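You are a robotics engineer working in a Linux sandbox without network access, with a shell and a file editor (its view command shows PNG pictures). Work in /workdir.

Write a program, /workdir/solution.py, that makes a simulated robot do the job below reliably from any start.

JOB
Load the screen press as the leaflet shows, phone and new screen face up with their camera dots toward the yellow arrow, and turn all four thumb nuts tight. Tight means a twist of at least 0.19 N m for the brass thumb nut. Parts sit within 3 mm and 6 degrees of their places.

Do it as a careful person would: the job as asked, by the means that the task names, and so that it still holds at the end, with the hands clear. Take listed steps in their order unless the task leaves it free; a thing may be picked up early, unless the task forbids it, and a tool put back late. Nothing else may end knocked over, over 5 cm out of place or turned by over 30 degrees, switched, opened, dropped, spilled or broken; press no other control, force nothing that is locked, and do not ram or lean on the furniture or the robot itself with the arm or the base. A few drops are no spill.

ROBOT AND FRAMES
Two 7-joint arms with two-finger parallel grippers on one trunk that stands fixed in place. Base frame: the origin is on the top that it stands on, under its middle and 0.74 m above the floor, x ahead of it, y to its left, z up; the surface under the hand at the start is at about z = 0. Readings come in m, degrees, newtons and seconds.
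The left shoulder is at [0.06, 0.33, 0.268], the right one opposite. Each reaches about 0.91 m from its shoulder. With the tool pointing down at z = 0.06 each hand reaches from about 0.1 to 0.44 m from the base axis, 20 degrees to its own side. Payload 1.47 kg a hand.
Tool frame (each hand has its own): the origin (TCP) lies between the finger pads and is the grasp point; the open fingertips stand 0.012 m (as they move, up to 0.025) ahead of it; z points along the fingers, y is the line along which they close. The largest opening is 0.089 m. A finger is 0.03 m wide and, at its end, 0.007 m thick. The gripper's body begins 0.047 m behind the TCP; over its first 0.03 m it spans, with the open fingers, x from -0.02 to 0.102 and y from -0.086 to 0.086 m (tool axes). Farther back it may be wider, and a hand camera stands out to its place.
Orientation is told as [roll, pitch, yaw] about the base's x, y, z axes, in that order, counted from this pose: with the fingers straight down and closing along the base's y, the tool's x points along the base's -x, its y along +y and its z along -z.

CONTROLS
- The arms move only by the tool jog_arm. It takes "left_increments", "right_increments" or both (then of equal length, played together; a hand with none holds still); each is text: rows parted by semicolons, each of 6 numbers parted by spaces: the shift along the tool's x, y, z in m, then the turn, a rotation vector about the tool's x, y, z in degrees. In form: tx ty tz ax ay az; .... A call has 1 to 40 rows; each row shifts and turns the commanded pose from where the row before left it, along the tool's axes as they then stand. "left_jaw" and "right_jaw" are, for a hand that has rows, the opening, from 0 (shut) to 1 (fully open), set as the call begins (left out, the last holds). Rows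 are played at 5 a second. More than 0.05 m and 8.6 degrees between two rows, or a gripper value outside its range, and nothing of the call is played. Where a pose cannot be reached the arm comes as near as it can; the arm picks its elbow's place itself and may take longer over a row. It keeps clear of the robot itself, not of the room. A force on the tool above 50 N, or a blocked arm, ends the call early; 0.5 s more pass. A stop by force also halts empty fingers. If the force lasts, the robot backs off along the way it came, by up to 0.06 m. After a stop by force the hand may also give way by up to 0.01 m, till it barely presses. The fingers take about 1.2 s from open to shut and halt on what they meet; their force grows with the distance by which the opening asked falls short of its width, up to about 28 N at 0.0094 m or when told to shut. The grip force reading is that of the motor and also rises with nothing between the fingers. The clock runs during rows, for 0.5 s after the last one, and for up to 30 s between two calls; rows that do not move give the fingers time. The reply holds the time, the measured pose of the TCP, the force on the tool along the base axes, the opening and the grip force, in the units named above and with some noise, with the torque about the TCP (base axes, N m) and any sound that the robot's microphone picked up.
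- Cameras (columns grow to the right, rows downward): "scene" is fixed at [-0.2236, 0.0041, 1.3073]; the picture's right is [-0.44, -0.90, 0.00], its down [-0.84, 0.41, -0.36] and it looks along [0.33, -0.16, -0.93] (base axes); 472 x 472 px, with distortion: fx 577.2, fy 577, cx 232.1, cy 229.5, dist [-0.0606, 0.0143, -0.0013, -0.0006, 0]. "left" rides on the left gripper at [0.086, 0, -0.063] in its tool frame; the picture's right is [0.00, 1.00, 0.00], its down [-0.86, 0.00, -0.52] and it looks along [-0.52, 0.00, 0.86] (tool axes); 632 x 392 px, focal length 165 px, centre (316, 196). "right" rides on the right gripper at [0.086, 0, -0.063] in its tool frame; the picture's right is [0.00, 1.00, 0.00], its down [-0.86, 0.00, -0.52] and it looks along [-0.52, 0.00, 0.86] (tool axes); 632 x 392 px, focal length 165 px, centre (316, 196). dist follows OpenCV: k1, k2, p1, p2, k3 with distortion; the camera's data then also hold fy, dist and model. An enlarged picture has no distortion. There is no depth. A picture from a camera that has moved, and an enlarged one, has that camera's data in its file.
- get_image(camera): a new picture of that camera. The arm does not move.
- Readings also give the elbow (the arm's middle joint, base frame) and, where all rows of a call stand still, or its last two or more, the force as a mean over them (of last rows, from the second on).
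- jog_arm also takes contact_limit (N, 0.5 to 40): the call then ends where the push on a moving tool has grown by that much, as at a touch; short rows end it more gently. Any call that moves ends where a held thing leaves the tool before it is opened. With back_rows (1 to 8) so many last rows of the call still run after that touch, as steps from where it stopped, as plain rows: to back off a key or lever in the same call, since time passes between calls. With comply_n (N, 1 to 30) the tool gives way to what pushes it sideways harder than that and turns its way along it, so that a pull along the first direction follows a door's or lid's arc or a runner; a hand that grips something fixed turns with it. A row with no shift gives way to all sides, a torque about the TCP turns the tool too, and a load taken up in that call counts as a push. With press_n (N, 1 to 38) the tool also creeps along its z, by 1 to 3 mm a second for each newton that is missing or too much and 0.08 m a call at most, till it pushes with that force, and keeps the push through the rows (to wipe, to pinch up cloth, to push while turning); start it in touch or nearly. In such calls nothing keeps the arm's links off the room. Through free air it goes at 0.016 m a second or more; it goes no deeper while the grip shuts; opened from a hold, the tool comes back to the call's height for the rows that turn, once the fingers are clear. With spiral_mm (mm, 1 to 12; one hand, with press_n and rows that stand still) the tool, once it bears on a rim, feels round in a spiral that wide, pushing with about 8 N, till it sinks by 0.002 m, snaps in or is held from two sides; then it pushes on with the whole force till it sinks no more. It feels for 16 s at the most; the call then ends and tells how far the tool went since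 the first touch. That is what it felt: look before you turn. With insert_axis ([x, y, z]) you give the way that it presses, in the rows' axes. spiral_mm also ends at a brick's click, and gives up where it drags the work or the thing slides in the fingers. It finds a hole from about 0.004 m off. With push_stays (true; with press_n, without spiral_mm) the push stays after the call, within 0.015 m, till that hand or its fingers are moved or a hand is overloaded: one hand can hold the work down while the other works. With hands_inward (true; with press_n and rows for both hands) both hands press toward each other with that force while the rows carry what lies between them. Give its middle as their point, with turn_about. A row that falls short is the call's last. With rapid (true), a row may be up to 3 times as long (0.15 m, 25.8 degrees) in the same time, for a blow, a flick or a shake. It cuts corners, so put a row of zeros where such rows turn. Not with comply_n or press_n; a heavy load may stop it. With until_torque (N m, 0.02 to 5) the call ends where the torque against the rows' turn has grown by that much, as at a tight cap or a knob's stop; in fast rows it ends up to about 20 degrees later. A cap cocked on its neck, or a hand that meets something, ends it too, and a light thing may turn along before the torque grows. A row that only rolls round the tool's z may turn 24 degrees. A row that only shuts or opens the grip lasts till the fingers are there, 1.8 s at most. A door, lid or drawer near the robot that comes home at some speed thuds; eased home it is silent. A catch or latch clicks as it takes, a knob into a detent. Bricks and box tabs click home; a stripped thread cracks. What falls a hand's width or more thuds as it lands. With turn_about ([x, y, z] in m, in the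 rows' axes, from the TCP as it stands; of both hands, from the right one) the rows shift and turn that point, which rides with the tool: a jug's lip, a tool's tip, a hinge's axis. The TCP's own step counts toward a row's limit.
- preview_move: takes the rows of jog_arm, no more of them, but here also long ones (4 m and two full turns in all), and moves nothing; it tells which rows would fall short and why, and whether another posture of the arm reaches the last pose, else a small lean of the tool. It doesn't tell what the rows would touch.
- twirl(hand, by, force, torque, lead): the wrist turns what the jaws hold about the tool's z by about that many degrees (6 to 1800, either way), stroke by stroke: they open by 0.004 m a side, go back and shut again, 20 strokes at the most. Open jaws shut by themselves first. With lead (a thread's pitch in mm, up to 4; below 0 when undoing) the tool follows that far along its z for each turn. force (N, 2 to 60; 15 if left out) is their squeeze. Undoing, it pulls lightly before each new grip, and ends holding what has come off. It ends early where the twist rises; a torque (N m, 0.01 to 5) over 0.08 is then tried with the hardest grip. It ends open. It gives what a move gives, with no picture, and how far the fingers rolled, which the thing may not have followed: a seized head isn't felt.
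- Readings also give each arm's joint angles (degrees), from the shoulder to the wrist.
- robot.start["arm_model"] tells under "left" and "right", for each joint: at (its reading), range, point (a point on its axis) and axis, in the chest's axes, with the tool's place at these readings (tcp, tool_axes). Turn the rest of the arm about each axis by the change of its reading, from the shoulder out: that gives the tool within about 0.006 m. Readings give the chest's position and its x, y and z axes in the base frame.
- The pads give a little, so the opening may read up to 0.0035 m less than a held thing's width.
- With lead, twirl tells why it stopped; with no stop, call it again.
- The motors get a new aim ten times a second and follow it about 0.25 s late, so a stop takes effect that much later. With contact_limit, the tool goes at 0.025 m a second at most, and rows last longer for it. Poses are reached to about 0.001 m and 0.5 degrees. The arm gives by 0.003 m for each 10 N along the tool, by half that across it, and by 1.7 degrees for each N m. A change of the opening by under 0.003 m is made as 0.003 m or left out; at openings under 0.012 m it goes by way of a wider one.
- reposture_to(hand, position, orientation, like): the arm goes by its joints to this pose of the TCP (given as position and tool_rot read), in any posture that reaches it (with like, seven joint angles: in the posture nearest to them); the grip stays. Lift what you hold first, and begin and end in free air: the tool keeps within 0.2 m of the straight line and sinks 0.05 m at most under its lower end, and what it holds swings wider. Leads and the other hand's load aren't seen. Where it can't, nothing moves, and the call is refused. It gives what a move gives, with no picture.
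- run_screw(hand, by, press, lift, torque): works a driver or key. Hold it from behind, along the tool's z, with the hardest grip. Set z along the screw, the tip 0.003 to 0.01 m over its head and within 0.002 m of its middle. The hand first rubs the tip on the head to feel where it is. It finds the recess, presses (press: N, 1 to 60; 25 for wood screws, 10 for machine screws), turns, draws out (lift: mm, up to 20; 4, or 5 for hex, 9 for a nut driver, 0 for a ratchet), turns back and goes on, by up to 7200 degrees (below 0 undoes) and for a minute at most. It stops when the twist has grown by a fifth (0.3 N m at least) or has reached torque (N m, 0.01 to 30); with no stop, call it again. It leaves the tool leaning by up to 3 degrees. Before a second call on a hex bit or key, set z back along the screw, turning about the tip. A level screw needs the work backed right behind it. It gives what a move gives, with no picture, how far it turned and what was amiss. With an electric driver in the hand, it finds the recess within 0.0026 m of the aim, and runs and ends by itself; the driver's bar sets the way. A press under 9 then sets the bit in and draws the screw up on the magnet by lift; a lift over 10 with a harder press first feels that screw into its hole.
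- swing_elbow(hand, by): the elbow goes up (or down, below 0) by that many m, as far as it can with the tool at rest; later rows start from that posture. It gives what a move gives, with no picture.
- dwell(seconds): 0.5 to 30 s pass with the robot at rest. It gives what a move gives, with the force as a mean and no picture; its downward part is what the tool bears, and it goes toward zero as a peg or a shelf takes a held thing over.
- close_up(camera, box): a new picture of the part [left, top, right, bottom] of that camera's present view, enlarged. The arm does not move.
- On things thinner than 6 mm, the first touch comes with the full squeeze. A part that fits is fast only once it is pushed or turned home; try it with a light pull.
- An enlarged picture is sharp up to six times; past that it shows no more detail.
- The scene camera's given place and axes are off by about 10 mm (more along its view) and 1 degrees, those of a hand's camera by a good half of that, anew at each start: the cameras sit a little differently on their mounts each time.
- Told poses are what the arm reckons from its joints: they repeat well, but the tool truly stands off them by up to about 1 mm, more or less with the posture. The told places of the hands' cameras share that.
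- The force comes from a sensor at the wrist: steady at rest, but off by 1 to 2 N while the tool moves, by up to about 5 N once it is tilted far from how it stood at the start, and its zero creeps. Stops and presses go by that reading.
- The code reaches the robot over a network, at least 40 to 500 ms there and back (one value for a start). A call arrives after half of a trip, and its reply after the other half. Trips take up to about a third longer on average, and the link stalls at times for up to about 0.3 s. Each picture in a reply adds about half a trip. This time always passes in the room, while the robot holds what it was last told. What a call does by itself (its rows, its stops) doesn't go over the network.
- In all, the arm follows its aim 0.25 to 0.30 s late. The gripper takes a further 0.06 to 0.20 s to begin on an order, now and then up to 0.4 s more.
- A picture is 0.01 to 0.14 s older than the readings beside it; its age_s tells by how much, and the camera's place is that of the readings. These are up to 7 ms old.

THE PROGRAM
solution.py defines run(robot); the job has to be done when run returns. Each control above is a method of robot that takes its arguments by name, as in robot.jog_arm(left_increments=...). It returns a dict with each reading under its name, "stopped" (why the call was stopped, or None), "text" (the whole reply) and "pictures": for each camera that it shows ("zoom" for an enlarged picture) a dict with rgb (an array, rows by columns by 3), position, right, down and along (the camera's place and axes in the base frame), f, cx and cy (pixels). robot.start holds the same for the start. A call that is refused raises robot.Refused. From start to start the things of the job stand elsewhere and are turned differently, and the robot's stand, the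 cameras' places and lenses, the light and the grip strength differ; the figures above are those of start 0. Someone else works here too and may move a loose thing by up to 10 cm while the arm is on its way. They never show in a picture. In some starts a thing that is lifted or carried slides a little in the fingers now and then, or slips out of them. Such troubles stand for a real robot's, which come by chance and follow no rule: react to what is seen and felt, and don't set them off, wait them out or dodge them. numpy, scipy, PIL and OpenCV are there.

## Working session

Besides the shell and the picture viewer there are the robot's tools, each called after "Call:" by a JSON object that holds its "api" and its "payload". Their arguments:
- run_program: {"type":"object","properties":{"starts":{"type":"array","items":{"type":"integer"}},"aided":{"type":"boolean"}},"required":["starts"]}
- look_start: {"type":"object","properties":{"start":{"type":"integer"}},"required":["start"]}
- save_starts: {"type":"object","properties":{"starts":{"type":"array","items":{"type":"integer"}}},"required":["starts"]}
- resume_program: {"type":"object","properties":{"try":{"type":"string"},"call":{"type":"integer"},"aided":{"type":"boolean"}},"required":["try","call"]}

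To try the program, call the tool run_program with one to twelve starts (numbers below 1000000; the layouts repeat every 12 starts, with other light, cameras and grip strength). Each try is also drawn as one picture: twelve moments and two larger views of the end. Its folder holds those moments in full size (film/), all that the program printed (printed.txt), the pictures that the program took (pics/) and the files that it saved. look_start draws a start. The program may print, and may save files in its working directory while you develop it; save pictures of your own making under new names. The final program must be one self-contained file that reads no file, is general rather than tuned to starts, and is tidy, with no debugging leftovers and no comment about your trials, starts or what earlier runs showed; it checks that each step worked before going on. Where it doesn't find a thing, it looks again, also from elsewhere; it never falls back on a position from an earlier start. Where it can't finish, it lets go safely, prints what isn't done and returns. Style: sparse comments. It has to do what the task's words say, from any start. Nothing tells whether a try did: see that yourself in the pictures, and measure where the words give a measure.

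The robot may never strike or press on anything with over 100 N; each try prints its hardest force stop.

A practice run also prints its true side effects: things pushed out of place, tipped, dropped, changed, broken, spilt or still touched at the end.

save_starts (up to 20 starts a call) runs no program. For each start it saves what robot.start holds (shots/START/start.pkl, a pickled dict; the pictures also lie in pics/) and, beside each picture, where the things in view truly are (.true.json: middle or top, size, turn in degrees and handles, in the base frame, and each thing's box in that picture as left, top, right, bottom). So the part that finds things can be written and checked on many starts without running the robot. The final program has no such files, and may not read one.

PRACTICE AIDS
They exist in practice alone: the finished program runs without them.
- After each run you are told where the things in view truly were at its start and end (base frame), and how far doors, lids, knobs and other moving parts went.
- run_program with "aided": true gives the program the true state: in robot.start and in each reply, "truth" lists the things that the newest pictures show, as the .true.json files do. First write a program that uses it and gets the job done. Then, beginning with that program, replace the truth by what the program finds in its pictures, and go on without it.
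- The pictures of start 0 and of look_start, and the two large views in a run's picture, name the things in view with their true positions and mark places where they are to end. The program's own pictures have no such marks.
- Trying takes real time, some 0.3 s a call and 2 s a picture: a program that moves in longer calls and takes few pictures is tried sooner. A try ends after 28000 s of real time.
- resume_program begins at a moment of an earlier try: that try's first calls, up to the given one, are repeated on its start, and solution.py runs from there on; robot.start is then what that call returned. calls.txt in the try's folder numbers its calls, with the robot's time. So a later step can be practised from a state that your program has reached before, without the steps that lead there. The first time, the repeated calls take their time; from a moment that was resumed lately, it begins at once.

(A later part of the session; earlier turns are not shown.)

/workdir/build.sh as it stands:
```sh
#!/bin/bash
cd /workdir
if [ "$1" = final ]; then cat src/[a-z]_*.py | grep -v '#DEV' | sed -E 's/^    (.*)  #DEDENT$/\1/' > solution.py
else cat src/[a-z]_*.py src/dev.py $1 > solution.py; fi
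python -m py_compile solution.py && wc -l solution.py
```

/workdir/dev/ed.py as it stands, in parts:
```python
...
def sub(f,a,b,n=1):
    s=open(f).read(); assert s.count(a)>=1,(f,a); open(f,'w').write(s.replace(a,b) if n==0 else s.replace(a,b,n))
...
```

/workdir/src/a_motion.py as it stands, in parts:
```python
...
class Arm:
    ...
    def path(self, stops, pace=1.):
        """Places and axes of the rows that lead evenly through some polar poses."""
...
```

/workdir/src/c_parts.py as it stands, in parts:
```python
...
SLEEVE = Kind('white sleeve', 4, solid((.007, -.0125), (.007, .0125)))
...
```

```bash
cd /workdir && cat src/d_find.py src/dev.py
```

```text
# ---------------------------------------------------------------- finding things

class Plan:
    """A picture laid flat at the height z, in which the outlines of flat shapes are sought."""

    def __init__(self, view, z, cell, reach=.33):
        x, y = (np.arange(c - reach, c + reach, cell) for c in view.p[:2])
        self.P = np.dstack([*np.meshgrid(x, y, indexing='ij'), np.full((len(x), len(y)), z)])
        self.cell, self.seen = cell, view.sees(self.P)
        tones = cv2.GaussianBlur(view.sample(view.pixel(self.P)), (0, 0), .6)
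        self.slopes = [g * self.seen[..., None] * 3 for g in np.gradient(tones, axis=(0, 1))]

    def edge(self, outward, signed):
        """How clear an edge across this direction is; a signed one has to be lighter inside."""
        (x, y), (a, b) = self.slopes, outward[:2].astype(np.float32)
        if signed:
            return np.clip((-(x[..., 0] * a + y[..., 0] * b) - .5 * np.abs(x[..., 0] * b - y[..., 0] * a)) / .4, -1, 1)
        along, across = (np.sqrt(np.einsum('ijk,ijk->ij', g, g)) for g in (x * a + y * b, x * b - y * a))
        return np.clip((along - across) / .2, 0, 1)

    def score(self, sides, signed):
        """For each place, the mean clearness along sides given as (points, outward direction)."""
        total = np.zeros(self.seen.shape, np.float32)
        for points, outward in sides:
            edge = self.edge(outward, signed)
            for i, j in np.rint(points[:, :2] / self.cell).astype(int):
                total += np.roll(edge, (-i, -j), (0, 1))
        return total / sum(len(points) for points, _ in sides)

    def peaks(self, score, least, apart):
        tops = (score >= cv2.dilate(score, np.ones((int(apart / self.cell) * 2 + 1,) * 2))) & (score > least) & self.seen
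        return sorted(zip(*np.nonzero(tops)), key=lambda k: -score[k])

    def rectangles(self, length, width, signed, step, least):
        """Middle and heading of each likely rectangle."""
        scores = []
        for angle in range(0, 180, step):
            along, across = level(angle), level(angle + 90)
            spread = np.linspace(-.38, .38, 9)[:, None]
            sides = [(s * width / 2 * across + spread * length * along, s * across) for s in (-1, 1)]
            sides += [(s * length / 2 * along + spread[::2] * width * across, s * along) for s in (-1, 1)]
            scores.append(self.score(sides if signed else [(np.r_[a[0], b[0]], a[1]) for a, b in (sides[:2], sides[2:])], signed))
        return [(self.P[k], step * np.argmax([score[k] for score in scores]))
                for k in self.peaks(np.max(scores, 0), least, width / 8)[:24]]

    def washers(self, outer, inner):
        ways = circle(1, count=12)
        sides = [(np.array([outer * way, -inner * way]), way) for way in ways]
        return [self.P[k] for k in self.peaks(self.score(sides, True), .4, outer)[:12]]


def lying(kind, p, angle):
    return Part(kind, np.r_[p[:2], kind.width / 2], turn(UP, angle) @ turn([0, 1, 0], 90))


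def standing(kind, p, angle=0):
    return Part(kind, np.r_[p[:2], kind.rest + kind.height / 2], turn(UP, angle))


def face(view, part):
    """Tones from all over a part."""
    kind = part.kind
    P = part.at(np.concatenate([kind.hull[::3] * share for share in (.3, .55, .8)]))
    return view.sample(view.pixel(P[view.sees(P)])) if view.sees(P).any() else np.zeros((1, 3))


def shows_label(view, part):
    x, y, hue = part.kind.label
    P = part.at(np.r_[circle(.002), circle(.004)] + [x, y, part.kind.height / 2])
    return has_hue(view.sample(view.pixel(P)), hue, .25).mean() > .35


def looks_right(view, part):
    """Whether the colours inside a part's outline are those of its kind."""
    kind, tones = part.kind, face(view, part)
    if kind.hue is not None:
        return has_hue(tones, kind.hue, .55 if kind is NUT else .45).mean() > .5
    if (np.linalg.norm(tones[:, 1:], axis=1) < .27).mean() < .7:
        return False
    if kind is PLATE:
        return not any(shows_label(view, Part(other, part.p, part.R @ turn(UP, a))) for other in (PHONE, SCREEN) for a in (0, 180))
    return kind is SLEEVE or shows_label(view, part)


def guesses(view, kinds, astray):
    """Rough poses of parts; with `astray`, also of round ones on their sides and of flat ones at any height."""
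    for kind in kinds:
        if kind.hue is not None:
            for p, length, width, angle in blobs(view, kind.hue, kind.rest + kind.height / 2):
                if .5 * kind.length < length < 1.4 * kind.length + 1.5 * kind.height and width > .35 * kind.width:
                    yield standing(kind, p, angle)
                    if astray and kind in (PEG, NUT):
                        p = view.point(view.pixel(p), kind.width / 2)
                        yield from (lying(kind, p, angle + a) for a in ((0, 180) if kind is PEG else (90, 270)))
    if SLEEVE in kinds:
        yield from (standing(SLEEVE, p) for p in Plan(view, SLEEVE.height, .0012).washers(.007, .0035))
        if astray:
            yield from (lying(SLEEVE, *at) for at in Plan(view, .007, .0015).rectangles(.026, .014, True, 15, .5))
    sheets = [kind for kind in kinds if kind in (PHONE, SCREEN, PLATE)]
    for z in ((.006, .02, .04) if astray else (.018,)) if sheets else ():
        for p, angle in Plan(view, z, .002).rectangles(.124, .058, False, 3, .4 if astray else .5):
            for kind, a in itertools.product(sheets, (0, 180)):
                if kind.label or not a:
                    yield Part(kind, p - kind.height / 2 * UP, turn(UP, angle + a)) if astray else standing(kind, p, angle + a)


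def refine(part, views, reach=.003, astray=False):
    """The part fitted to several views at once, on whichever support suits them best."""
    kind = part.kind

    def on(foot):
        return Part(kind, views[0].point(views[0].pixel(part.p), part.p[2] + foot - part.foot), part.R)

    feet = (0, TRAY, RISER) if astray else (kind.rest,) if kind.rest else (0, TRAY)
    best = max((fit(on(foot), views, reach, (.004, .004, .0005, 0, 0, .1)) for foot in feet), key=lambda p: p.match)
    if astray:
        tilt = 0 if kind.round and kind is not TOKEN else .15
        free = [fit(on(foot), views, .008 if tilt else reach, (.008, .008, .008, tilt, tilt, .1))
                for foot in [part.foot, *np.arange(.004, .06, .008)]]
        free = fit(max(free, key=lambda p: p.match), views, .003, (.004, .004, .004, tilt, tilt, .1))
        if free.match > best.match + .04 and free.foot > -.002:
            return free
    return best


def in_sight(view, part, room, known):
    ray = view.point(view.pixel(part.p) + np.zeros((16, 1)), np.linspace(part.p[2], CLUTTER, 16)[:, None])
    return (view.sees(part.at(part.kind.hull[::5])).mean() > .7 and room.shows(view.p, part.p)
            and trunk_distance(part.p * [1, 1, 0]) > .004
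            and all(other.distance(ray).min() > 0 for other in known))


def recognise(views, room, kinds, known, astray=False):
    """The parts of these kinds that the views show, beside the known ones."""
    rough = []
    for view in views:
        for guess in guesses(view, kinds, astray):
            if in_sight(view, guess, room, [] if astray else known) and (guess.kind.hue is not None or looks_right(view, guess)):
                part = refine(guess, [view], .004, True) if astray else fit(guess, [view], .004, (.006, .006, .002, 0, 0, .2))
                if part.match > .5 and looks_right(view, part):
                    rough.append((part, view))
    fine = []
    for part, view in sorted(rough, key=lambda pair: -pair[0].match):
        if not any(other.kind is part.kind and np.linalg.norm(other.p - part.p) < .003
                   and other.R[:, 2] @ part.R[:, 2] > .9 for other in fine):
            others = [v for v in views if v is not view and in_sight(v, part, room, known)]
            others.sort(key=lambda v: np.linalg.norm(v.p - part.p))
            fits = [refine(part, [view, other], .004, astray) for other in others[:2]] or [refine(part, [view], .003, astray)]
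            fine.append(max(fits, key=lambda p: p.match))
    chosen = []
    for part in sorted(fine, key=lambda p: p.kind.round + .3 * (p.kind is PLATE) - p.match):
        spare = part.kind.round or sum(other.kind is part.kind for other in chosen) < part.kind.count
        if spare and part.match > .5 and not any(part.clashes(other) for other in chosen + known):
            chosen.append(part)
    return chosen


def find_leaflet(views):
    """The middle of the leaflet's foot, and the heading that faces it; or None."""
    half, found = Room.LEAFLET_WIDTH / 2, []
    rise = Room.LEAFLET_HEIGHT / 2 / math.sin(math.radians(Room.LEAFLET_SLOPE))
    card = Kind('leaflet', 1, slab(2 * rise, 2 * half, .001, 0))
    card.tint = LIGHT
    for view in views:
        plan = Plan(view, 0, .003, .55)
        for angle in range(-16, 17, 2):
            ahead, side = level(angle), level(angle + 90)
            score = plan.score([(np.linspace(-half, half, 60)[:, None] * side, -ahead)], True)
            R = turn(UP, angle) @ turn([0, 1, 0], -Room.LEAFLET_SLOPE)
            found += [(score[k], Part(card, plan.P[k] + rise * R[:, 0], R)) for k in plan.peaks(score, .55, .03)[:1]]
    found = [fit(part, views, .015, (.02, .02, 0, 0, 0, .05)) for _, part in sorted(found, key=lambda f: -f[0])[:4]]
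    best = max(found, key=lambda part: part.match, default=None)
    log('leaflet', best and (best.at([-rise, 0, 0]), heading(best.R[:, 0]), best.match))  #DEV
    find_leaflet.best = best  #DEV
    if best and best.match > .25:
        return best.at([-rise, 0, 0]), heading(best.R[:, 0]), half


import pickle, time, types, sys, base64, zlib
REFUSAL = 200
np.set_printoptions(precision=4, suppress=True, linewidth=200)
def log(*a): print(*a, flush=True)
KEPT, SNAPS, TAG, CALLS, STATE = [], {}, [''], [0], None
def keep(view):
    if TAG[0] is not None: KEPT.append(dict(n=len(KEPT), call=CALLS[0], tag=TAG[0], arm=view.eye.arm.name, rgb=cv2.imencode('.png', view.rgb)[1].tobytes(), f=view.f, centre=view.centre, told=view.told, tool=(*view.tool, view.opening), offset=view.eye.offset.copy(), truth=getattr(view.eye, 'truth', None), q=view.eye.arm.q))
def dump():
    pickle.dump(KEPT, open('views.pkl', 'wb')); pickle.dump(SNAPS, open('snaps.pkl', 'wb'))
class Counted:
    def __init__(s, robot):
        s.robot, s.Refused, s.start = robot, robot.Refused, robot.start
        if STATE: s.start = dict(pickle.loads(zlib.decompress(base64.b85decode(STATE)))['start'], **{k: v for k, v in robot.start.items() if k != 'pictures'})
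    def __getattr__(s, name):
        def call(**k):
            CALLS[0] += 1
            r = getattr(s.robot, name)(**k)
            if r.get('stopped') and 'as was asked' not in r['stopped'] and 'spiral_mm' not in k and name != 'twirl': log('STOP', CALLS[0], name, r['stopped'][:200])
            for l in r['text'].split('\n'):
                if 'sound' in l or 'heard' in l or 'microphone' in l: log('SOUND', CALLS[0], l[:120])
            return r
        return call
def pack(p): return p and (p.kind.name, p.p, p.R, p.match)
def unpack(t):
    if t: p = Part({k.name: k for k in KINDS + (PRESS,)}[t[0]], t[1], t[2]); p.match = t[3]; return p
def snapshot(job):
    start = {'pictures': {}}
    for a in job.arms:
        pic = job.robot.start['pictures'][a.name]
        start.update({k: v for k, v in a.reply.items() if k.startswith(a.name)})
        start['pictures'][a.name] = dict(pic, rgb=np.zeros_like(pic['rgb'][:1, :1]))
    SNAPS[CALLS[0]] = dict(start=start, n=len(job.fitted), loose=[pack(p) for p in job.loose], leaflet=job.room.leaflet, last=job.last, call=CALLS[0],
        arms=[dict(press=pack(a.press), jaw=a.jaw, marks=a.marks.patches, eye={k: v for k, v in vars(a.eye).items() if k not in ('arm', 'truth')}) for a in job.arms])
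def restore(job):
    if not STATE: return False
    s = pickle.loads(zlib.decompress(base64.b85decode(STATE)))
    job.fitted, job.todo = job.todo[:s['n']], job.todo[s['n']:]
    job.loose, job.room.leaflet, job.last, CALLS[0] = [unpack(p) for p in s['loose']], s['leaflet'], s['last'], s['call']
    for a, d in zip(job.arms, s['arms']): a.press, a.jaw = unpack(d['press']), d['jaw']; vars(a.eye).update(d['eye']); a.marks = Marks.__new__(Marks); a.marks.patches = d['marks']
    for k in s['views']:
        p, R = k['told']
        v = View(dict(rgb=cv2.imdecode(np.frombuffer(k['rgb'], np.uint8), 1), f=k['f'], cx=k['centre'][0] + .5, cy=k['centre'][1] + .5, position=p, right=R[:, 0], down=R[:, 1], along=R[:, 2]), getattr(job, k['arm']).eye)
        KEPT[-1]['tag'] = 'survey'; job.overview.append(v)
    return True
```

```bash
cd /workdir && sed -n 1,420p src/e_job.py
```

```text
# ---------------------------------------------------------------- grips

Approach = collections.namedtuple('Approach', 'arm p R opening q')
BITE = {PEG: .015, SLEEVE: .014, NUT: .005}
SMALL_LEANS, LARGE_LEANS, RIGHTING_LEAN = (5, -5, 9, -9), (20, -20, 28, -30, -42, -55), -57


def grip_pose(part, side, lean):
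    """The tool's pose for gripping a part across its width."""
    kind, R = part.kind, tool_axes(side, lean)
    corner = .012 * np.clip(lean / 35, -1, 1) if abs(lean) > 10 else .007 * (kind is SLEEVE and part.upright)
    if not kind.round:
        R = Rotation.align_vectors(part.R[:, 2], UP)[0].as_matrix() @ R
    if part.upright:
        aim = part.at([0, 0, BITE.get(kind, min(.001, kind.height - .0037)) - kind.height / 2])
    else:
        aim = part.at([0, 0, max(0, .021 - kind.height / 2) * (lean == RIGHTING_LEAN and kind is not NUT)])
        aim[2] = part.foot + .3 * kind.width - .004
    p = aim - R @ [corner, 0, tip_depth(kind.width)]
    lowest = (p + finger_points(kind.width) @ R.T)[:, 2].min()
    return Pose(p + max(0, TRAY * (part.foot > TRAY / 2) + .001 - lowest) * UP, R)


def hover_over(p, R):
    """Where the tool waits for a pose: a little above it, and from there back along the fingers."""
    near = p + .025 * UP
    return near + R[:, 2] * (max(HOVER, p[2] + .055) - near[2]) / R[2, 2]


def finger_room(pose, opening, parts):
    P = pose.p + np.r_[finger_points(opening), body_points(opening)] @ pose.R.T
    return min([part.distance(P).min() for part in parts if np.linalg.norm(part.p - pose.p) < .25], default=1.)


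def zoom_for(kind, near):
    return (3.6 if near else 2.4) if kind.round else (1.2 if near else 1.7)


class Hand(Arm):
    """An arm with its camera, its own measure of the press, and the part that it holds, in the tool's frame."""

    def __init__(self, robot, name, room):
        super().__init__(robot, name, room)
        self.eye = Eye(self)
        self.usual, self.unusual = (PLAIN, FOLDED) if name == 'left' else (FOLDED, PLAIN)
        self.press = self.marks = self.held = self.first_sight = None

    def hold(self, part):
        self.held = part
        self.load = np.empty((0, 3)) if part is None else part.at(part.kind.hull[::3])

    def approach(self, pose, opening, wrists):
        """The way down to a pose; or None."""
        p, R = pose
        q = self.posture([Pose(at, R) for at in (hover_over(p, R), p + .025 * UP, p)], wrists, opening)
        return None if q is None else Approach(self, p, R, opening, q)

    def effort(self, pose):
        """A cost for rolling far, and for coming near the end of the last joint."""
        joint = wrap(self.last_joint(self.polar(pose)))
        return abs(joint - self.q[6]) / 200 + max(0, abs(joint) - 90) / 50

    def second_sight(self, at, zoom):
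        """A view with the hand rolled aside, if there is room for that."""
        start, toward = self.polar(self.pose), np.copysign(1, self.q[6]) * SENSE[self.name]
        for roll in toward * np.array([80, -80, 50, -50]):
            stops = [start, start + [0, 0, 0, roll, 0, 0]]
            gaps = self.gaps(stops)
            if gaps.min() > min(.006, gaps[0] - .001) and self.can_follow(*self.path(stops, 3)):
                self.roll(-roll)
                return [self.eye.look(at, zoom)]
        return []

    def sight_held(self):
        """The held part as the camera shows it now, in the tool's frame."""
        kind = self.held.kind
        view = self.eye.look(self.held.within(self).p, zoom_for(kind, True))
        guess, freedom = self.held.within(view.tool), (.004, .0008, .0004, 0, .04, .01 * (not kind.round))
        seen = max((fit(guess, [view], reach, freedom, self.R) for reach in (.003, .009)), key=lambda part: part.match)
        held = seen.seen_from(view.tool)
        held.match = seen.match
        log('   held', ((held.p - self.held.p) * 1e3).round(1), Rotation.from_matrix(held.R @ self.held.R.T).as_rotvec(degrees=True).round(1), round(held.match, 2), self.opening)  #DEV
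        KEPT[-1]['held'] = (self.held.kind.name, self.held.p, self.held.R)  #DEV
        return held

    def grips_still(self):
        return self.opening > self.held.kind.width - .0037

    def has_slid(self):
        """Compare the held part with its first sight, and allow for a slide if that can be done."""
        before, now = self.first_sight, self.sight_held()
        if not self.grips_still():
            raise Trouble('the %s has slipped out' % now.kind.name)
        shift, R = now.p - before.p, now.R @ before.R.T
        if min(now.match, before.match) < .45 or np.linalg.norm(shift) < .0022 and angle_of(R) < 4:
            return False
        log('SLID', (shift * 1e3).round(1), angle_of(R))  #DEV
        self.hold(Part(now.kind, self.held.p + shift * (not now.kind.round), R @ self.held.R))
        self.first_sight = now
        return True

    def feel_down(self, p, R, force=3):
        """Go toward a pose; tells whether something was met on the way."""
        return bool(self.move(p, R, contact_limit=force, rest=0))

    def rise(self):
        """Leave the parts below by the way of the approach, first drawing a load away from what overhangs it."""
        if self.p[2] > HOVER - .005:
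            return
        p, R = self.p + .007 * UP, self.R
        if self.held and not self.held.kind.round:
            def room(shift):
                path = np.linspace(p + shift, hover_over(p + shift, R), 12)
                return min(self.distance(path[:, None] + self.load @ R.T).min(), .008)

            shift = max((d * level(heading(R[:, 0])) for d in (0, .01, -.01, .02, -.02, .03, -.03)), key=room)
            if shift.any():
                self.move(p, R)
                self.move(p + shift, R, contact_limit=5)
        near, top = self.p + .025 * UP, hover_over(self.p, R)
        places = [self.p + .008 * UP, *np.linspace(near, top, int(np.linalg.norm(top - near) / .03) + 2)]
        if self.follow(places, [R] * len(places))['stopped']:
            raise Trouble(self.reply['stopped'])

    def release(self, opening):
        self.grip(opening)
        self.hold(None)
        self.rise()


# ---------------------------------------------------------------- the job

def places():
    """Where the parts belong, in the frame of the press and in the order of the leaflet."""
    yield from (Part(PEG, hole + (PEG.height / 2 - .01) * UP) for hole in HOLES)
    top = 0
    for kind in SHEETS:
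        yield Part(kind, (top + kind.height / 2) * UP)
        top += kind.height
    yield from (Part(SLEEVE, stud + SLEEVE.height / 2 * UP) for stud in STUDS)
    yield from (Part(BAR, [x, 0, top + BAR.height / 2], turn(UP, 90)) for x in STUDS[:2, 0])
    yield from (Part(NUT, stud + (top + BAR.height + NUT.height / 2) * UP) for stud in STUDS)
    yield Part(TOKEN, PIN + TOKEN.height / 2 * UP)


OUTLOOKS = {'left': [(.28, -.08), (.28, .14), (.13, .12)],
            'right': [(.36, -.54), (.19, -.52), (.28, -.27), (.13, -.16)]}
GUIDE_TOPS = {PEG: BED, TOKEN: BED + .012, SLEEVE: STUD_TOP, BAR: STUD_TOP, NUT: STUD_TOP}
TWIST, THREAD = .27, .006


class Job:
    def __init__(self, robot):
        self.robot, self.room = robot, Room()
        self.left, self.right = self.arms = [Hand(robot, name, self.room) for name in SHOULDER]
        self.left.other, self.right.other = self.right, self.left
        self.todo, self.fitted = list(places()), []
        self.loose, self.failed, self.overview = [], [], []
        self.last, self.origin = np.array([.3, -.5, 0]), None
        self.trouble = 'no headway'

    def fixtures(self, arm):
        return [arm.press] + [part.within(arm.press) for part in [Part(STUD, stud) for stud in STUDS] + self.fitted]

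    # -------- looking round

    def survey(self):
        first = [View(self.robot.start['pictures'][arm.name], arm.eye) for arm in self.arms]
        self.room.leaflet = find_leaflet(first)
        for arm in self.arms:
            TAG[0] = 'survey'  #DEV
            views = [view for x, y in OUTLOOKS[arm.name] for view in self.look_from(arm, [x, y, .2], 0)]
            balance(arm.eye, views)
            self.overview += views
            self.measure_press(arm)
        for view in first + self.overview:
            view.correct()
        self.room.leaflet = find_leaflet(first)
        self.note(self.overview, KINDS)

    def look_from(self, arm, p, side, at=None, zoom=1.6):
        pose = Pose(np.array(p, float), tool_axes(side))
        q = arm.posture([pose], arm.usual)
        if q is not None:
            arm.other.park()
            with contextlib.suppress(Unreachable):
                arm.travel(pose, q)
                return [arm.eye.look(at, zoom)]
        return []

    def measure_press(self, arm):
        found = [pair[0] for pair in map(find_press, self.overview) if pair]
        press = arm.other.press or max(found, key=lambda part: part.match, default=None)
        if press is None:
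            raise Trouble('the press is not to be seen')
        views, first = [], round((heading(arm.R[:, 0]) + SENSE[arm.name] * arm.q[6]) / 45)
        TAG[0] = 'press'  #DEV
        for count, k in enumerate(range(first - 4, first + 4)):
            aside = .04 * level(135 * k + 45)
            for shift in aside, -aside, .05 * level(-60 * SENSE[arm.name]):
                if len(views) <= count:
                    views += self.look_from(arm, press.p + shift + (.105 + .04 * (k % 2)) * UP, 45 * k, press.p, 1.8)
        arm.press = calibrate(arm.eye, views)
        arm.marks = Marks(arm.press, views)

    def press_stands(self, arm):
        """Whether one of the marks on the press is seen where it should be."""
        camera = arm.p + arm.R @ arm.eye.place
        TAG[0] = 'mark'  #DEV
        for mark in sorted((0, 1), key=lambda mark: np.linalg.norm(arm.marks.middle(arm.press, mark) - camera)):
            if arm.marks.confirm(arm.eye.look(arm.marks.middle(arm.press, mark), 2.8), arm.press, mark):
                return True
        return False

    def find_press_again(self, arm):
        """Look at the press from several sides, and follow it if it has moved."""
        old = guess = arm.press
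        TAG[0] = 'again'  #DEV
        for sides in (0, 180), (30, 150, 210, -30), (0, 180, 90, -90):
            views = [view for side in heading(guess.R[:, 0]) + np.array(sides)
                     for view in self.look_from(arm, guess.p + .15 * UP, side, guess.p + .06 * level(side), 1.7)]
            new = arm.marks.locate(views, guess) if views else Part(PRESS, guess.p, guess.R)
            log('PRESS', new.p, round(heading(new.R[:, 0]), 1), round(new.match, 2), len(views))  #DEV
            if new.match > .7:
                if np.abs(new.at(STUDS) - old.at(STUDS)).max() > .0012:
                    for hand in self.arms:
                        hand.press = hand.press.seen_from(old).within(new)
                return
            guess = new if new.match > .4 else guess
        raise Trouble('the press cannot be made out')

    def note(self, views, kinds, astray=False):
        """Bring the list of loose parts up to date from these views; returns the parts seen."""
        found = recognise(views, self.room, kinds, self.fixtures(views[0].eye.arm), astray)
        found = [new for new in found if not any(new.clashes(old) for old in self.loose
                                                 if old.kind is not new.kind and not old.kind.round)]
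        self.loose = found + [old for old in self.loose if not any(old.clashes(new) for new in found)]
        return found

    def look_for(self, kind, p):
        """Look at a patch of the bench from three sides; tells whether that turned up one more part of a kind."""
        arm = self.left if p[1] > -.1 else self.right
        known, views = sum(part.kind is kind for part in self.loose), []
        TAG[0] = 'search'  #DEV
        for side in heading(p - SHOULDER[arm.name]) + np.array([180, 70, -70]):
            for back in .06, .01, .11, -.04:
                view = self.look_from(arm, np.r_[p[:2], .18] - back * level(side), side, p * [1, 1, 0])
                if view:
                    views += view
                    break
        if views:
            log('  found', [(part.p.round(3), part.R[:, 2].round(2), round(part.match, 2)) for part in  #DEV
            self.note(views, [kind], True)
            ])  #DEV
        return sum(part.kind is kind for part in self.loose) > known

    def search(self, kind):
        """Look over the bench for a missing part, beginning where one was last seen."""
        spots = [np.array([x, y, 0]) for x in (.03, .2, .37) for y in np.arange(-.68, .3, .15)]
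        spots.sort(key=lambda p: np.linalg.norm((p - self.last)[:2]))
        if not any(self.look_for(kind, p) for p in [self.last] + spots):
            raise Hopeless('no %s is to be found' % kind.name)

    # -------- planning

    def has_failed(self, arm, pose):
        return any(way.arm is arm and np.linalg.norm(way.p - pose.p) < .012 and angle_of(way.R.T @ pose.R) < width
                   for way, width in self.failed)

    def placings(self, arm, held, target, others, wrists):
        """The ways to bring a held part to a pose, those with most room for the fingers first."""
        kind, options = held.kind, []
        for angle in range(0, 360, 10 if kind.round else 360 if kind.label else 180):
            R = turn(UP, angle) @ target.R @ held.R.T
            pose = Pose(target.p - R @ held.p, R)
            gap = min(finger_room(pose, kind.width + slack, others) for slack in (0, .005))
            if gap > .0008 and R[2, 2] < -.4:
                options.append((arm.effort(pose) - min(gap, .007) * 1000, len(options), pose))
        for _, _, pose in sorted(options):
            way = not self.has_failed(arm, pose) and arm.approach(pose, kind.width + .005, wrists)
            if way:
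                yield way

    def seatings(self, arm, held, place):
        target = place.within(arm.press)
        if place.kind is NUT:
            target.p[2] += THREAD
        others = [part for part in self.fixtures(arm)[1:] if place.kind.round or part.kind.round]
        if abs(held.R[2, 2]) > .97:
            yield from self.placings(arm, held, target, others, arm.usual)

    def grips(self, arm, part, leans, wrists):
        """The ways to grip a part, the better ones first."""
        kind, options = part.kind, []
        others = [other for other in self.loose + self.fixtures(arm) if other is not part]
        if not kind.round:
            others = [other for other in others if other.kind.round or not other.covers(part)]
        axis = heading(part.R[:, 0 if part.upright else 2])
        for side, lean in itertools.product(range(0, 360, 15) if kind.round and part.upright else (axis, axis + 180), leans):
            pose = grip_pose(part, side, lean)
            gap, slack = max((min(finger_room(pose, kind.width + slack, others), slack / 2), slack) for slack in (.013, .008))
            if gap > (-.002 if part.astray else .0025):
                options.append((abs(lean) / 10 - gap * 1000 + arm.effort(pose), len(options), pose, kind.width + slack))
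        for _, _, pose, opening in sorted(options):
            way = not self.has_failed(arm, pose) and arm.approach(pose, opening, wrists)
            if way:
                yield way

    def grip_plans(self, part, place):
        """The ways to grip a part: first those by which it can go straight to its place, or can be stood up."""
        arms = sorted(self.arms, key=lambda arm: np.linalg.norm(part.p - SHOULDER[arm.name]) + .05 * (arm is self.right))
        choices = [(arm, arm.usual) for arm in arms] + [(arms[0], arms[0].unusual)]
        for leans, (arm, wrists) in itertools.product([(0,), SMALL_LEANS] if part.upright else [(RIGHTING_LEAN,)], choices):
            for way in itertools.islice(self.grips(arm, part, leans, wrists), 8):
                held = part.seen_from(way)
                if any(self.seatings(arm, held, place) if part.upright else self.set_downs(arm, held, True)):
                    yield way
        for arm, wrists in choices + [(arms[1], arms[1].unusual)]:
            yield from self.grips(arm, part, (0,) + SMALL_LEANS[2:] + LARGE_LEANS, wrists)

    def reach(self, ways, what):
        """Go above the first of some ways that the robot can take."""
        for way in itertools.islice(ways, 40):
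            arm = way.arm
            arm.other.park()
            if arm.held is None and abs(arm.jaw - way.opening) > .002:
                arm.grip(way.opening)
            try:
                arm.travel(Pose(hover_over(way.p, way.R), way.R), way.q, [way.p + .025 * UP, way.p])
                return way
            except Unreachable:
                self.failed.append((way, 6))
        raise Unreachable('there is no way to ' + what)

    # -------- picking up

    def examine(self, arm, part):
        """Look at a part from two sides; returns it as now seen, and the views."""
        kind = part.kind
        TAG[0] = 'hover ' + kind.name  #DEV
        views = [arm.eye.look(part.p, zoom_for(kind, False))] + arm.second_sight(part.p, zoom_for(kind, False))
        self.loose.remove(part)
        self.note(views, {place.kind for place in self.todo if place.kind.round or place.kind is kind})
        found = [new for new in self.loose if new.kind is kind and new.covers(part)]
        if part.astray or not found:
            again = refine(part, views, .005, True)
            if again.match > max([.55] + [new.match for new in found]) and looks_right(views[0], again):
                self.loose = [again] + [other for other in self.loose if other not in found]
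                found = [again]
        if not found:
            raise Trouble('the %s is not where it was' % kind.name)
        found[0].tries = part.tries
        return found[0], views

    def pick(self, part, place):
        """Take a part up; returns the hand that holds it."""
        kind, seen_by = part.kind, None
        for _ in range(4):
            way = self.reach(self.grip_plans(part, place), 'grip the ' + kind.name)
            if way.arm is seen_by:
                break
            old = part  #DEV
            (part, views), seen_by = self.examine(way.arm, part), way.arm
            log('  seen', way.arm.name, part.p.round(4), ((part.p - old.p) * 1e3).round(1), round(part.match, 2), len(views))  #DEV
        else:
            raise Trouble('neither hand gets at the %s' % kind.name)
        arm = way.arm
        arm.go(way.p + (part.at(kind.hull)[:, 2].max() + .035 - way.p[2]) * UP, way.R)
        TAG[0] = 'near ' + kind.name  #DEV
        view = arm.eye.look(part.p, zoom_for(kind, True))
        check = fit(part, [view], .004, (.01, .01, .0005, 0, 0, .2))
        seen = fit(part, views + [view], .002, (.003, .003, .0005, 0, 0, .1))
        log('  near', arm.polar(arm.pose)[3:].round(), ((check.p - part.p) * 1e3).round(1), round(check.match, 2), ((seen.p - part.p) * 1e3).round(1), round(seen.match, 2), arm.q.round())  #DEV
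        if check.match < .45 or np.linalg.norm((check.p - part.p)[:2]) > .003:
            raise Trouble('the %s has moved' % kind.name)
        R = way.R if kind.round and part.upright else seen.R @ part.R.T @ way.R
        self.take(way, seen, seen.p + R @ way.R.T @ (way.p - part.p), R)
        self.loose.remove(part)
        self.origin = self.origin if seen.astray else seen
        TAG[0] = 'gripped ' + kind.name  #DEV
        arm.first_sight = arm.sight_held()
        arm.rise()
        return arm

    def take(self, way, part, p, R):
        """Go down round a part and close the fingers on it."""
        arm, kind = way.arm, part.kind
        arm.settle(np.r_[p[:2], arm.p[2]], R, .0004)
        growth = (tip_depth(kind.width) - tip_depth(arm.opening)) * -R[2, 2]
        on_ground = kind.height < .006 and part.foot < TRAY + .002
        if arm.feel_down(p - (growth + .003) * on_ground * UP, R, 4):
            higher = arm.p + (growth + .0004) * UP
            log('   touched', ((higher - p) * 1e3).round(1))  #DEV
            if higher[2] - p[2] > max(.002, kind.height - BITE.get(kind, .001) - .0035) or not part.upright and higher[2] - p[2] > .002:
                self.failed += [(way, 25), (way._replace(R=way.R @ turn(UP, 180)), 25 * kind.round)]
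                raise Trouble('the fingers meet something beside the %s' % kind.name)
            p = np.r_[p[:2], higher[2]]
        arm.settle(p, R)
        held = part.seen_from(arm)
        arm.grip(kind.width - (.0065 if kind.height < .005 else .0095))
        if not -.0036 < arm.opening - kind.width < .0018:
            log('   opening', arm.opening)  #DEV
            arm.grip(way.opening)
            self.failed.append((way, 10 * kind.round))
            raise Trouble('the fingers do not close on the %s' % kind.name)
        if not (kind.round and part.upright):
            axis = held.R[:, 0 if part.upright else 2]
            held.R = Rotation.align_vectors(axis * [1, 0, 1], axis)[0].as_matrix() @ held.R
        held.p[1] = 0
        arm.hold(held)

    # -------- setting down

    def free_spots(self, arm, radius):
        """Patches of bare bench, those near the press first."""
        spots = np.array([[x, y, 0] for x in np.arange(.18, .42, .02) for y in np.arange(-.64, .24, .02)])
        gaps = [part.distance(spots) for part in self.loose + [arm.press]] + [self.room.leaflet_distance(spots) - .01]
        gaps += [np.linalg.norm(spots - base * [1, 1, 0], axis=1) - .16 for base in SHOULDER.values()]
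```

```bash
cd /workdir && sed -n '421,$p' src/e_job.py
```

```text
        for spot in sorted(spots[np.min(gaps, 0) > radius + .01], key=lambda spot: np.linalg.norm(spot - arm.press.p)):
            patch = spot + np.r_[circle(radius * .4), circle(radius)]
            tones = [view.sample(view.pixel(patch)) for view in self.overview if view.sees(patch).all()]
            if any(np.linalg.norm(some[:, 1:], axis=1).max() < .18 for some in tones):
                yield spot

    def set_downs(self, arm, held, upright):
        """The ways to stand or lay a held part on the bench, or to put a flat one back where it lay."""
        kind, others = held.kind, self.loose + self.fixtures(arm)
        spots = itertools.islice(self.free_spots(arm, max(.03, kind.length / 2 + .005)), 0, 90, 6)
        targets = [Part(kind, spot + kind.height / 2 * UP) if upright else lying(kind, spot, 0) for spot in spots]
        if not kind.round and self.origin and self.origin.kind is kind:
            targets.insert(0, self.origin)
        for target, wrists in itertools.product(targets, (arm.usual, arm.unusual)):
            yield from itertools.islice(self.placings(arm, held, target, others, wrists), 3)

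    def set_aside(self, arm):
        """Put the held part down, to be gripped anew."""
        kind = arm.held.kind
        ways = itertools.chain(self.set_downs(arm, arm.held, True), self.set_downs(arm, arm.held, False) if kind.round else [])
        way = self.reach(ways, 'set the %s down' % kind.name)
        arm.go(way.p + .014 * UP, way.R)
        arm.feel_down(way.p - .004 * UP, way.R, 2)
        log('  aside', arm.held.within(way).p.round(3), ((arm.p - way.p) * 1e3).round(1))  #DEV
        part = arm.held.within(way)
        part.match = 1.
        self.loose.append(part)
        arm.release(kind.width + .008)

    def seat(self, arm, place):
        """Bring the held part home and let go of it."""
        kind = place.kind
        for attempt in range(5):
            way = self.reach(self.seatings(arm, arm.held, place), 'seat the ' + kind.name)
            TAG[0] = 'carried ' + kind.name  #DEV
            slid, moved = arm.has_slid(), attempt == 3 or not self.press_stands(arm)
            if moved:
                self.find_press_again(arm)
            if slid or moved:
                way = self.reach(self.seatings(arm, arm.held, place), 'seat the ' + kind.name)
            p, R = way.p + .0012 * bool(attempt) * level(90 * attempt), way.R
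            entry = max(GUIDE_TOPS.get(kind, BED + .021) - arm.held.within(way).foot, 0) + .008 + .004 * slid
            arm.go(p + (entry + .003) * UP, R)
            arm.settle(p + entry * UP, R, .0004)
            if self.lower(arm, p, R, .003 + .0007 * attempt + .002 * slid):
                log('  seated', round(heading(R[:, 0])), arm.q.round())  #DEV
                return arm.release(way.opening)
            arm.rise()
        raise Trouble('the %s does not go in' % kind.name)

    def lower(self, arm, p, R, allowance):
        """Lower a held part, feeling for its way in; tells whether it got home."""
        kind, aim = arm.held.kind, p - .004 * UP
        arm.rest()
        idle = arm.force
        for _ in range(4):
            met = arm.feel_down(aim, R)
            arm.rest()
            push = (arm.force - idle) * [1, 1, 0]
            log('   lower', met, ((arm.p - p) * 1e3).round(1), (arm.force - idle).round(1))  #DEV
            if not arm.grips_still():
                raise Trouble('the %s has slipped out' % kind.name)
            if not met:
                return False
            if kind not in SHEETS and arm.p[2] - p[2] > .0005:
                arm.jog([np.zeros(6)] * 2, press_n=8, spiral_mm=5, insert_axis=(-arm.R[2]).tolist())
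                log('   spiral', ((arm.p - p) * 1e3).round(1), arm.force.round(1), str(arm.reply['stopped'])[30:60])  #DEV
                return arm.p[2] - p[2] < allowance
            if arm.p[2] - p[2] < allowance:
                return True
            if np.linalg.norm(push) < .6:
                return False
            aim[:2] = arm.p[:2] + .0008 * unit(push)[:2]
            arm.move(np.r_[aim[:2], arm.p[2] + .001], R)
        return False

    def sits(self, arm, place, lift=0.):
        """Whether the camera shows a part in its place, or `lift` above it."""
        kind, target = place.kind, place.within(arm.press)
        target.p[2] += lift
        TAG[0] = 'check ' + kind.name  #DEV
        views = [arm.eye.look(target.p, zoom_for(kind, False))]
        for more in False, True:
            views += arm.second_sight(target.p, zoom_for(kind, False)) if more else []
            seen = fit(target, views, .004, (.003, .003, .0005 + .002 * more, 0, 0, .05))
            log('  check', ((seen.p - target.p) * 1e3).round(1), round(angle_of(seen.R @ target.R.T), 1), round(seen.match, 2), looks_right(views[-1], seen), 't', arm.reply['t'])  #DEV
            if seen.match > .35 and is_near(seen, target) and any(looks_right(view, seen) for view in views):
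                return True
        return False

    # -------- tightening

    def turnings(self, nut):
        """The ways to put the fingers round a nut on its stud, those that leave room for long strokes first."""
        for arm in sorted(self.arms, key=lambda arm: np.linalg.norm(arm.p - arm.press.p)):
            p = nut.within(arm.press).p + (.0055 - NUT.height / 2 + tip_depth(NUT.width)) * UP
            ways = [arm.approach(Pose(p, tool_axes(-side)), NUT.width + .011, arm.usual[:1]) for side in range(0, 360, 10)]
            strokes = []
            for k, way in enumerate(ways):
                ahead = [ways[(k + n) % 36] for n in range(22)]
                room = len(list(itertools.takewhile(lambda pair: all(pair) and abs(pair[0].q[6] - pair[1].q[6]) < 30,
                                                    zip(ahead, ahead[1:]))))
                if room > 8:
                    strokes.append((arm.effort(Pose(p, way.R)) - room, k))
            yield from (ways[k] for _, k in sorted(strokes)[:4])

    def tighten(self, nut):
        """Turn a nut down till its twist is reached."""
        way = self.reach(self.turnings(nut), 'turn a thumb nut')
        arm, tight = way.arm, False
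        if not self.press_stands(arm):
            self.find_press_again(arm)
            way = self.reach(self.turnings(nut), 'turn a thumb nut')
            arm = way.arm
        arm.go(way.p + .018 * UP, way.R)
        if arm.feel_down(way.p, way.R, 4):
            raise Trouble('the fingers do not get round a thumb nut')
        for _ in range(8):
            arm.settle(way.p, way.R, .0004)
            reply = arm.read(self.robot.twirl(hand=arm.name, by=1080, force=15, torque=TWIST, lead=1.))
            log('   twirl', round(heading(way.R[:, 0])), ((arm.p - way.p) * 1e3).round(1), arm.q.round(), [line for line in reply['text'].split('\n') if line.startswith(('fingers', 'strokes', 'stopped'))], reply['t'])  #DEV
            arm.grip(way.opening)
            tight = 'torque asked' in reply['text']
            if tight or 'on nothing' in reply['text']:
                break
            arm.roll(30 - (heading(way.R[:, 0]) - heading(arm.R[:, 0]) + 30) % 360)
        arm.rise()
        if not tight:
            raise Trouble('a thumb nut does not get tight')

    # -------- the course of the work

    def recover(self):
        """After a trouble, get both hands free and up."""
        for arm in self.arms:
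            lost = None
            if arm.held:
                arm.rest()
                if not arm.grips_still():
                    log('LOST', arm.held.kind.name, arm.p)  #DEV
                    lost, self.last = arm.held.kind, arm.p
                    arm.hold(None)
            arm.rise()
            if arm.held:
                self.set_aside(arm)
            if lost:
                self.look_for(lost, self.last)

    def persist(self, step, *arguments):
        """Try a step till it has worked."""
        for _ in range(14):
            try:
                self.recover()
                if step(*arguments):
                    return
            except Trouble as trouble:
                log('TROUBLE', trouble)  #DEV
                self.trouble = trouble
        raise Hopeless(self.trouble)

    def fit_part(self, place):
        """Fetch a part for a place; tells whether it is there now."""
        kind = place.kind
        if not any(part.kind is kind and part.tries < 6 for part in self.loose):
            self.loose = [part for part in self.loose if part.kind is not kind]
            self.failed = []
            self.search(kind)
        parts = [part for part in self.loose if part.kind is kind]
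        for part in parts:
            if is_near(part, place.within(self.right.press)):
                self.loose.remove(part)
                return True
        part = min(parts, key=lambda part: part.tries // 3 + (part.match < .62) - part.astray / 2 + part.p[1] / 10)
        self.last, part.tries = part.p, part.tries + 1
        log(kind.name, part.p.round(3), round(part.match, 2), 'call', CALLS[0])  #DEV
        arm = self.pick(part, place)
        if not any(self.seatings(arm, arm.held, place)):
            return self.set_aside(arm)
        self.seat(arm, place)
        self.last = place.within(arm.press).p
        if not self.sits(arm, place, THREAD * (kind is NUT)):
            self.look_for(kind, self.last)
            raise Trouble('the %s does not stay in its place' % kind.name)
        return True

    def secure(self, nut):
        self.tighten(nut)
        arm = min(self.arms, key=lambda arm: np.linalg.norm(arm.p - arm.press.p))
        if not self.sits(arm, nut):
            raise Trouble('a thumb nut stops short of its bar')
        return True

    def work(self):
        while self.todo:
            snapshot(self)  #DEV
            place = self.todo[0]
            if place.kind is TOKEN:
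                for nut in self.fitted[-4:]:
                    self.persist(self.secure, nut)
            self.persist(self.fit_part, place)
            if place.kind is NUT:
                self.persist(self.secure, place)
            self.fitted.append(self.todo.pop(0))


def run(robot):
    robot = Counted(robot)  #DEV
    job = Job(robot)
    try:
        if not restore(job):  #DEV
            job.survey()  #DEDENT
        job.work()
        for arm in job.arms:
            arm.park()
    except (Trouble, Hopeless) as trouble:
        print('Not done:', trouble)
    finally:  #DEV
        dump()  #DEV
```

```bash
cd /workdir && cat dev/ed.py && python - <<'E'
import sys; sys.path.insert(0,'dev')
from ed import *
sub(J, "if seen.match > .35 and is_near", "if seen.match > (.5 if kind is SLEEVE else .3) and is_near")
E
./build.sh; ls runs | tail -5
```

```text
A,B,C,D,J=['/workdir/src/'+x+'.py' for x in 'a_motion b_camera c_parts d_find e_job'.split()]
def sub(f,a,b,n=1):
    s=open(f).read(); assert s.count(a)>=1,(f,a); open(f,'w').write(s.replace(a,b) if n==0 else s.replace(a,b,n))
def between(f,a,b,new):
    s=open(f).read(); i=s.index(a); j=s.index(b,i) if b else len(s); open(f,'w').write(s[:i]+new+s[j:])
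1679 solution.py
030_start44
030_start45
030_start46
030_start47
031_start1
```

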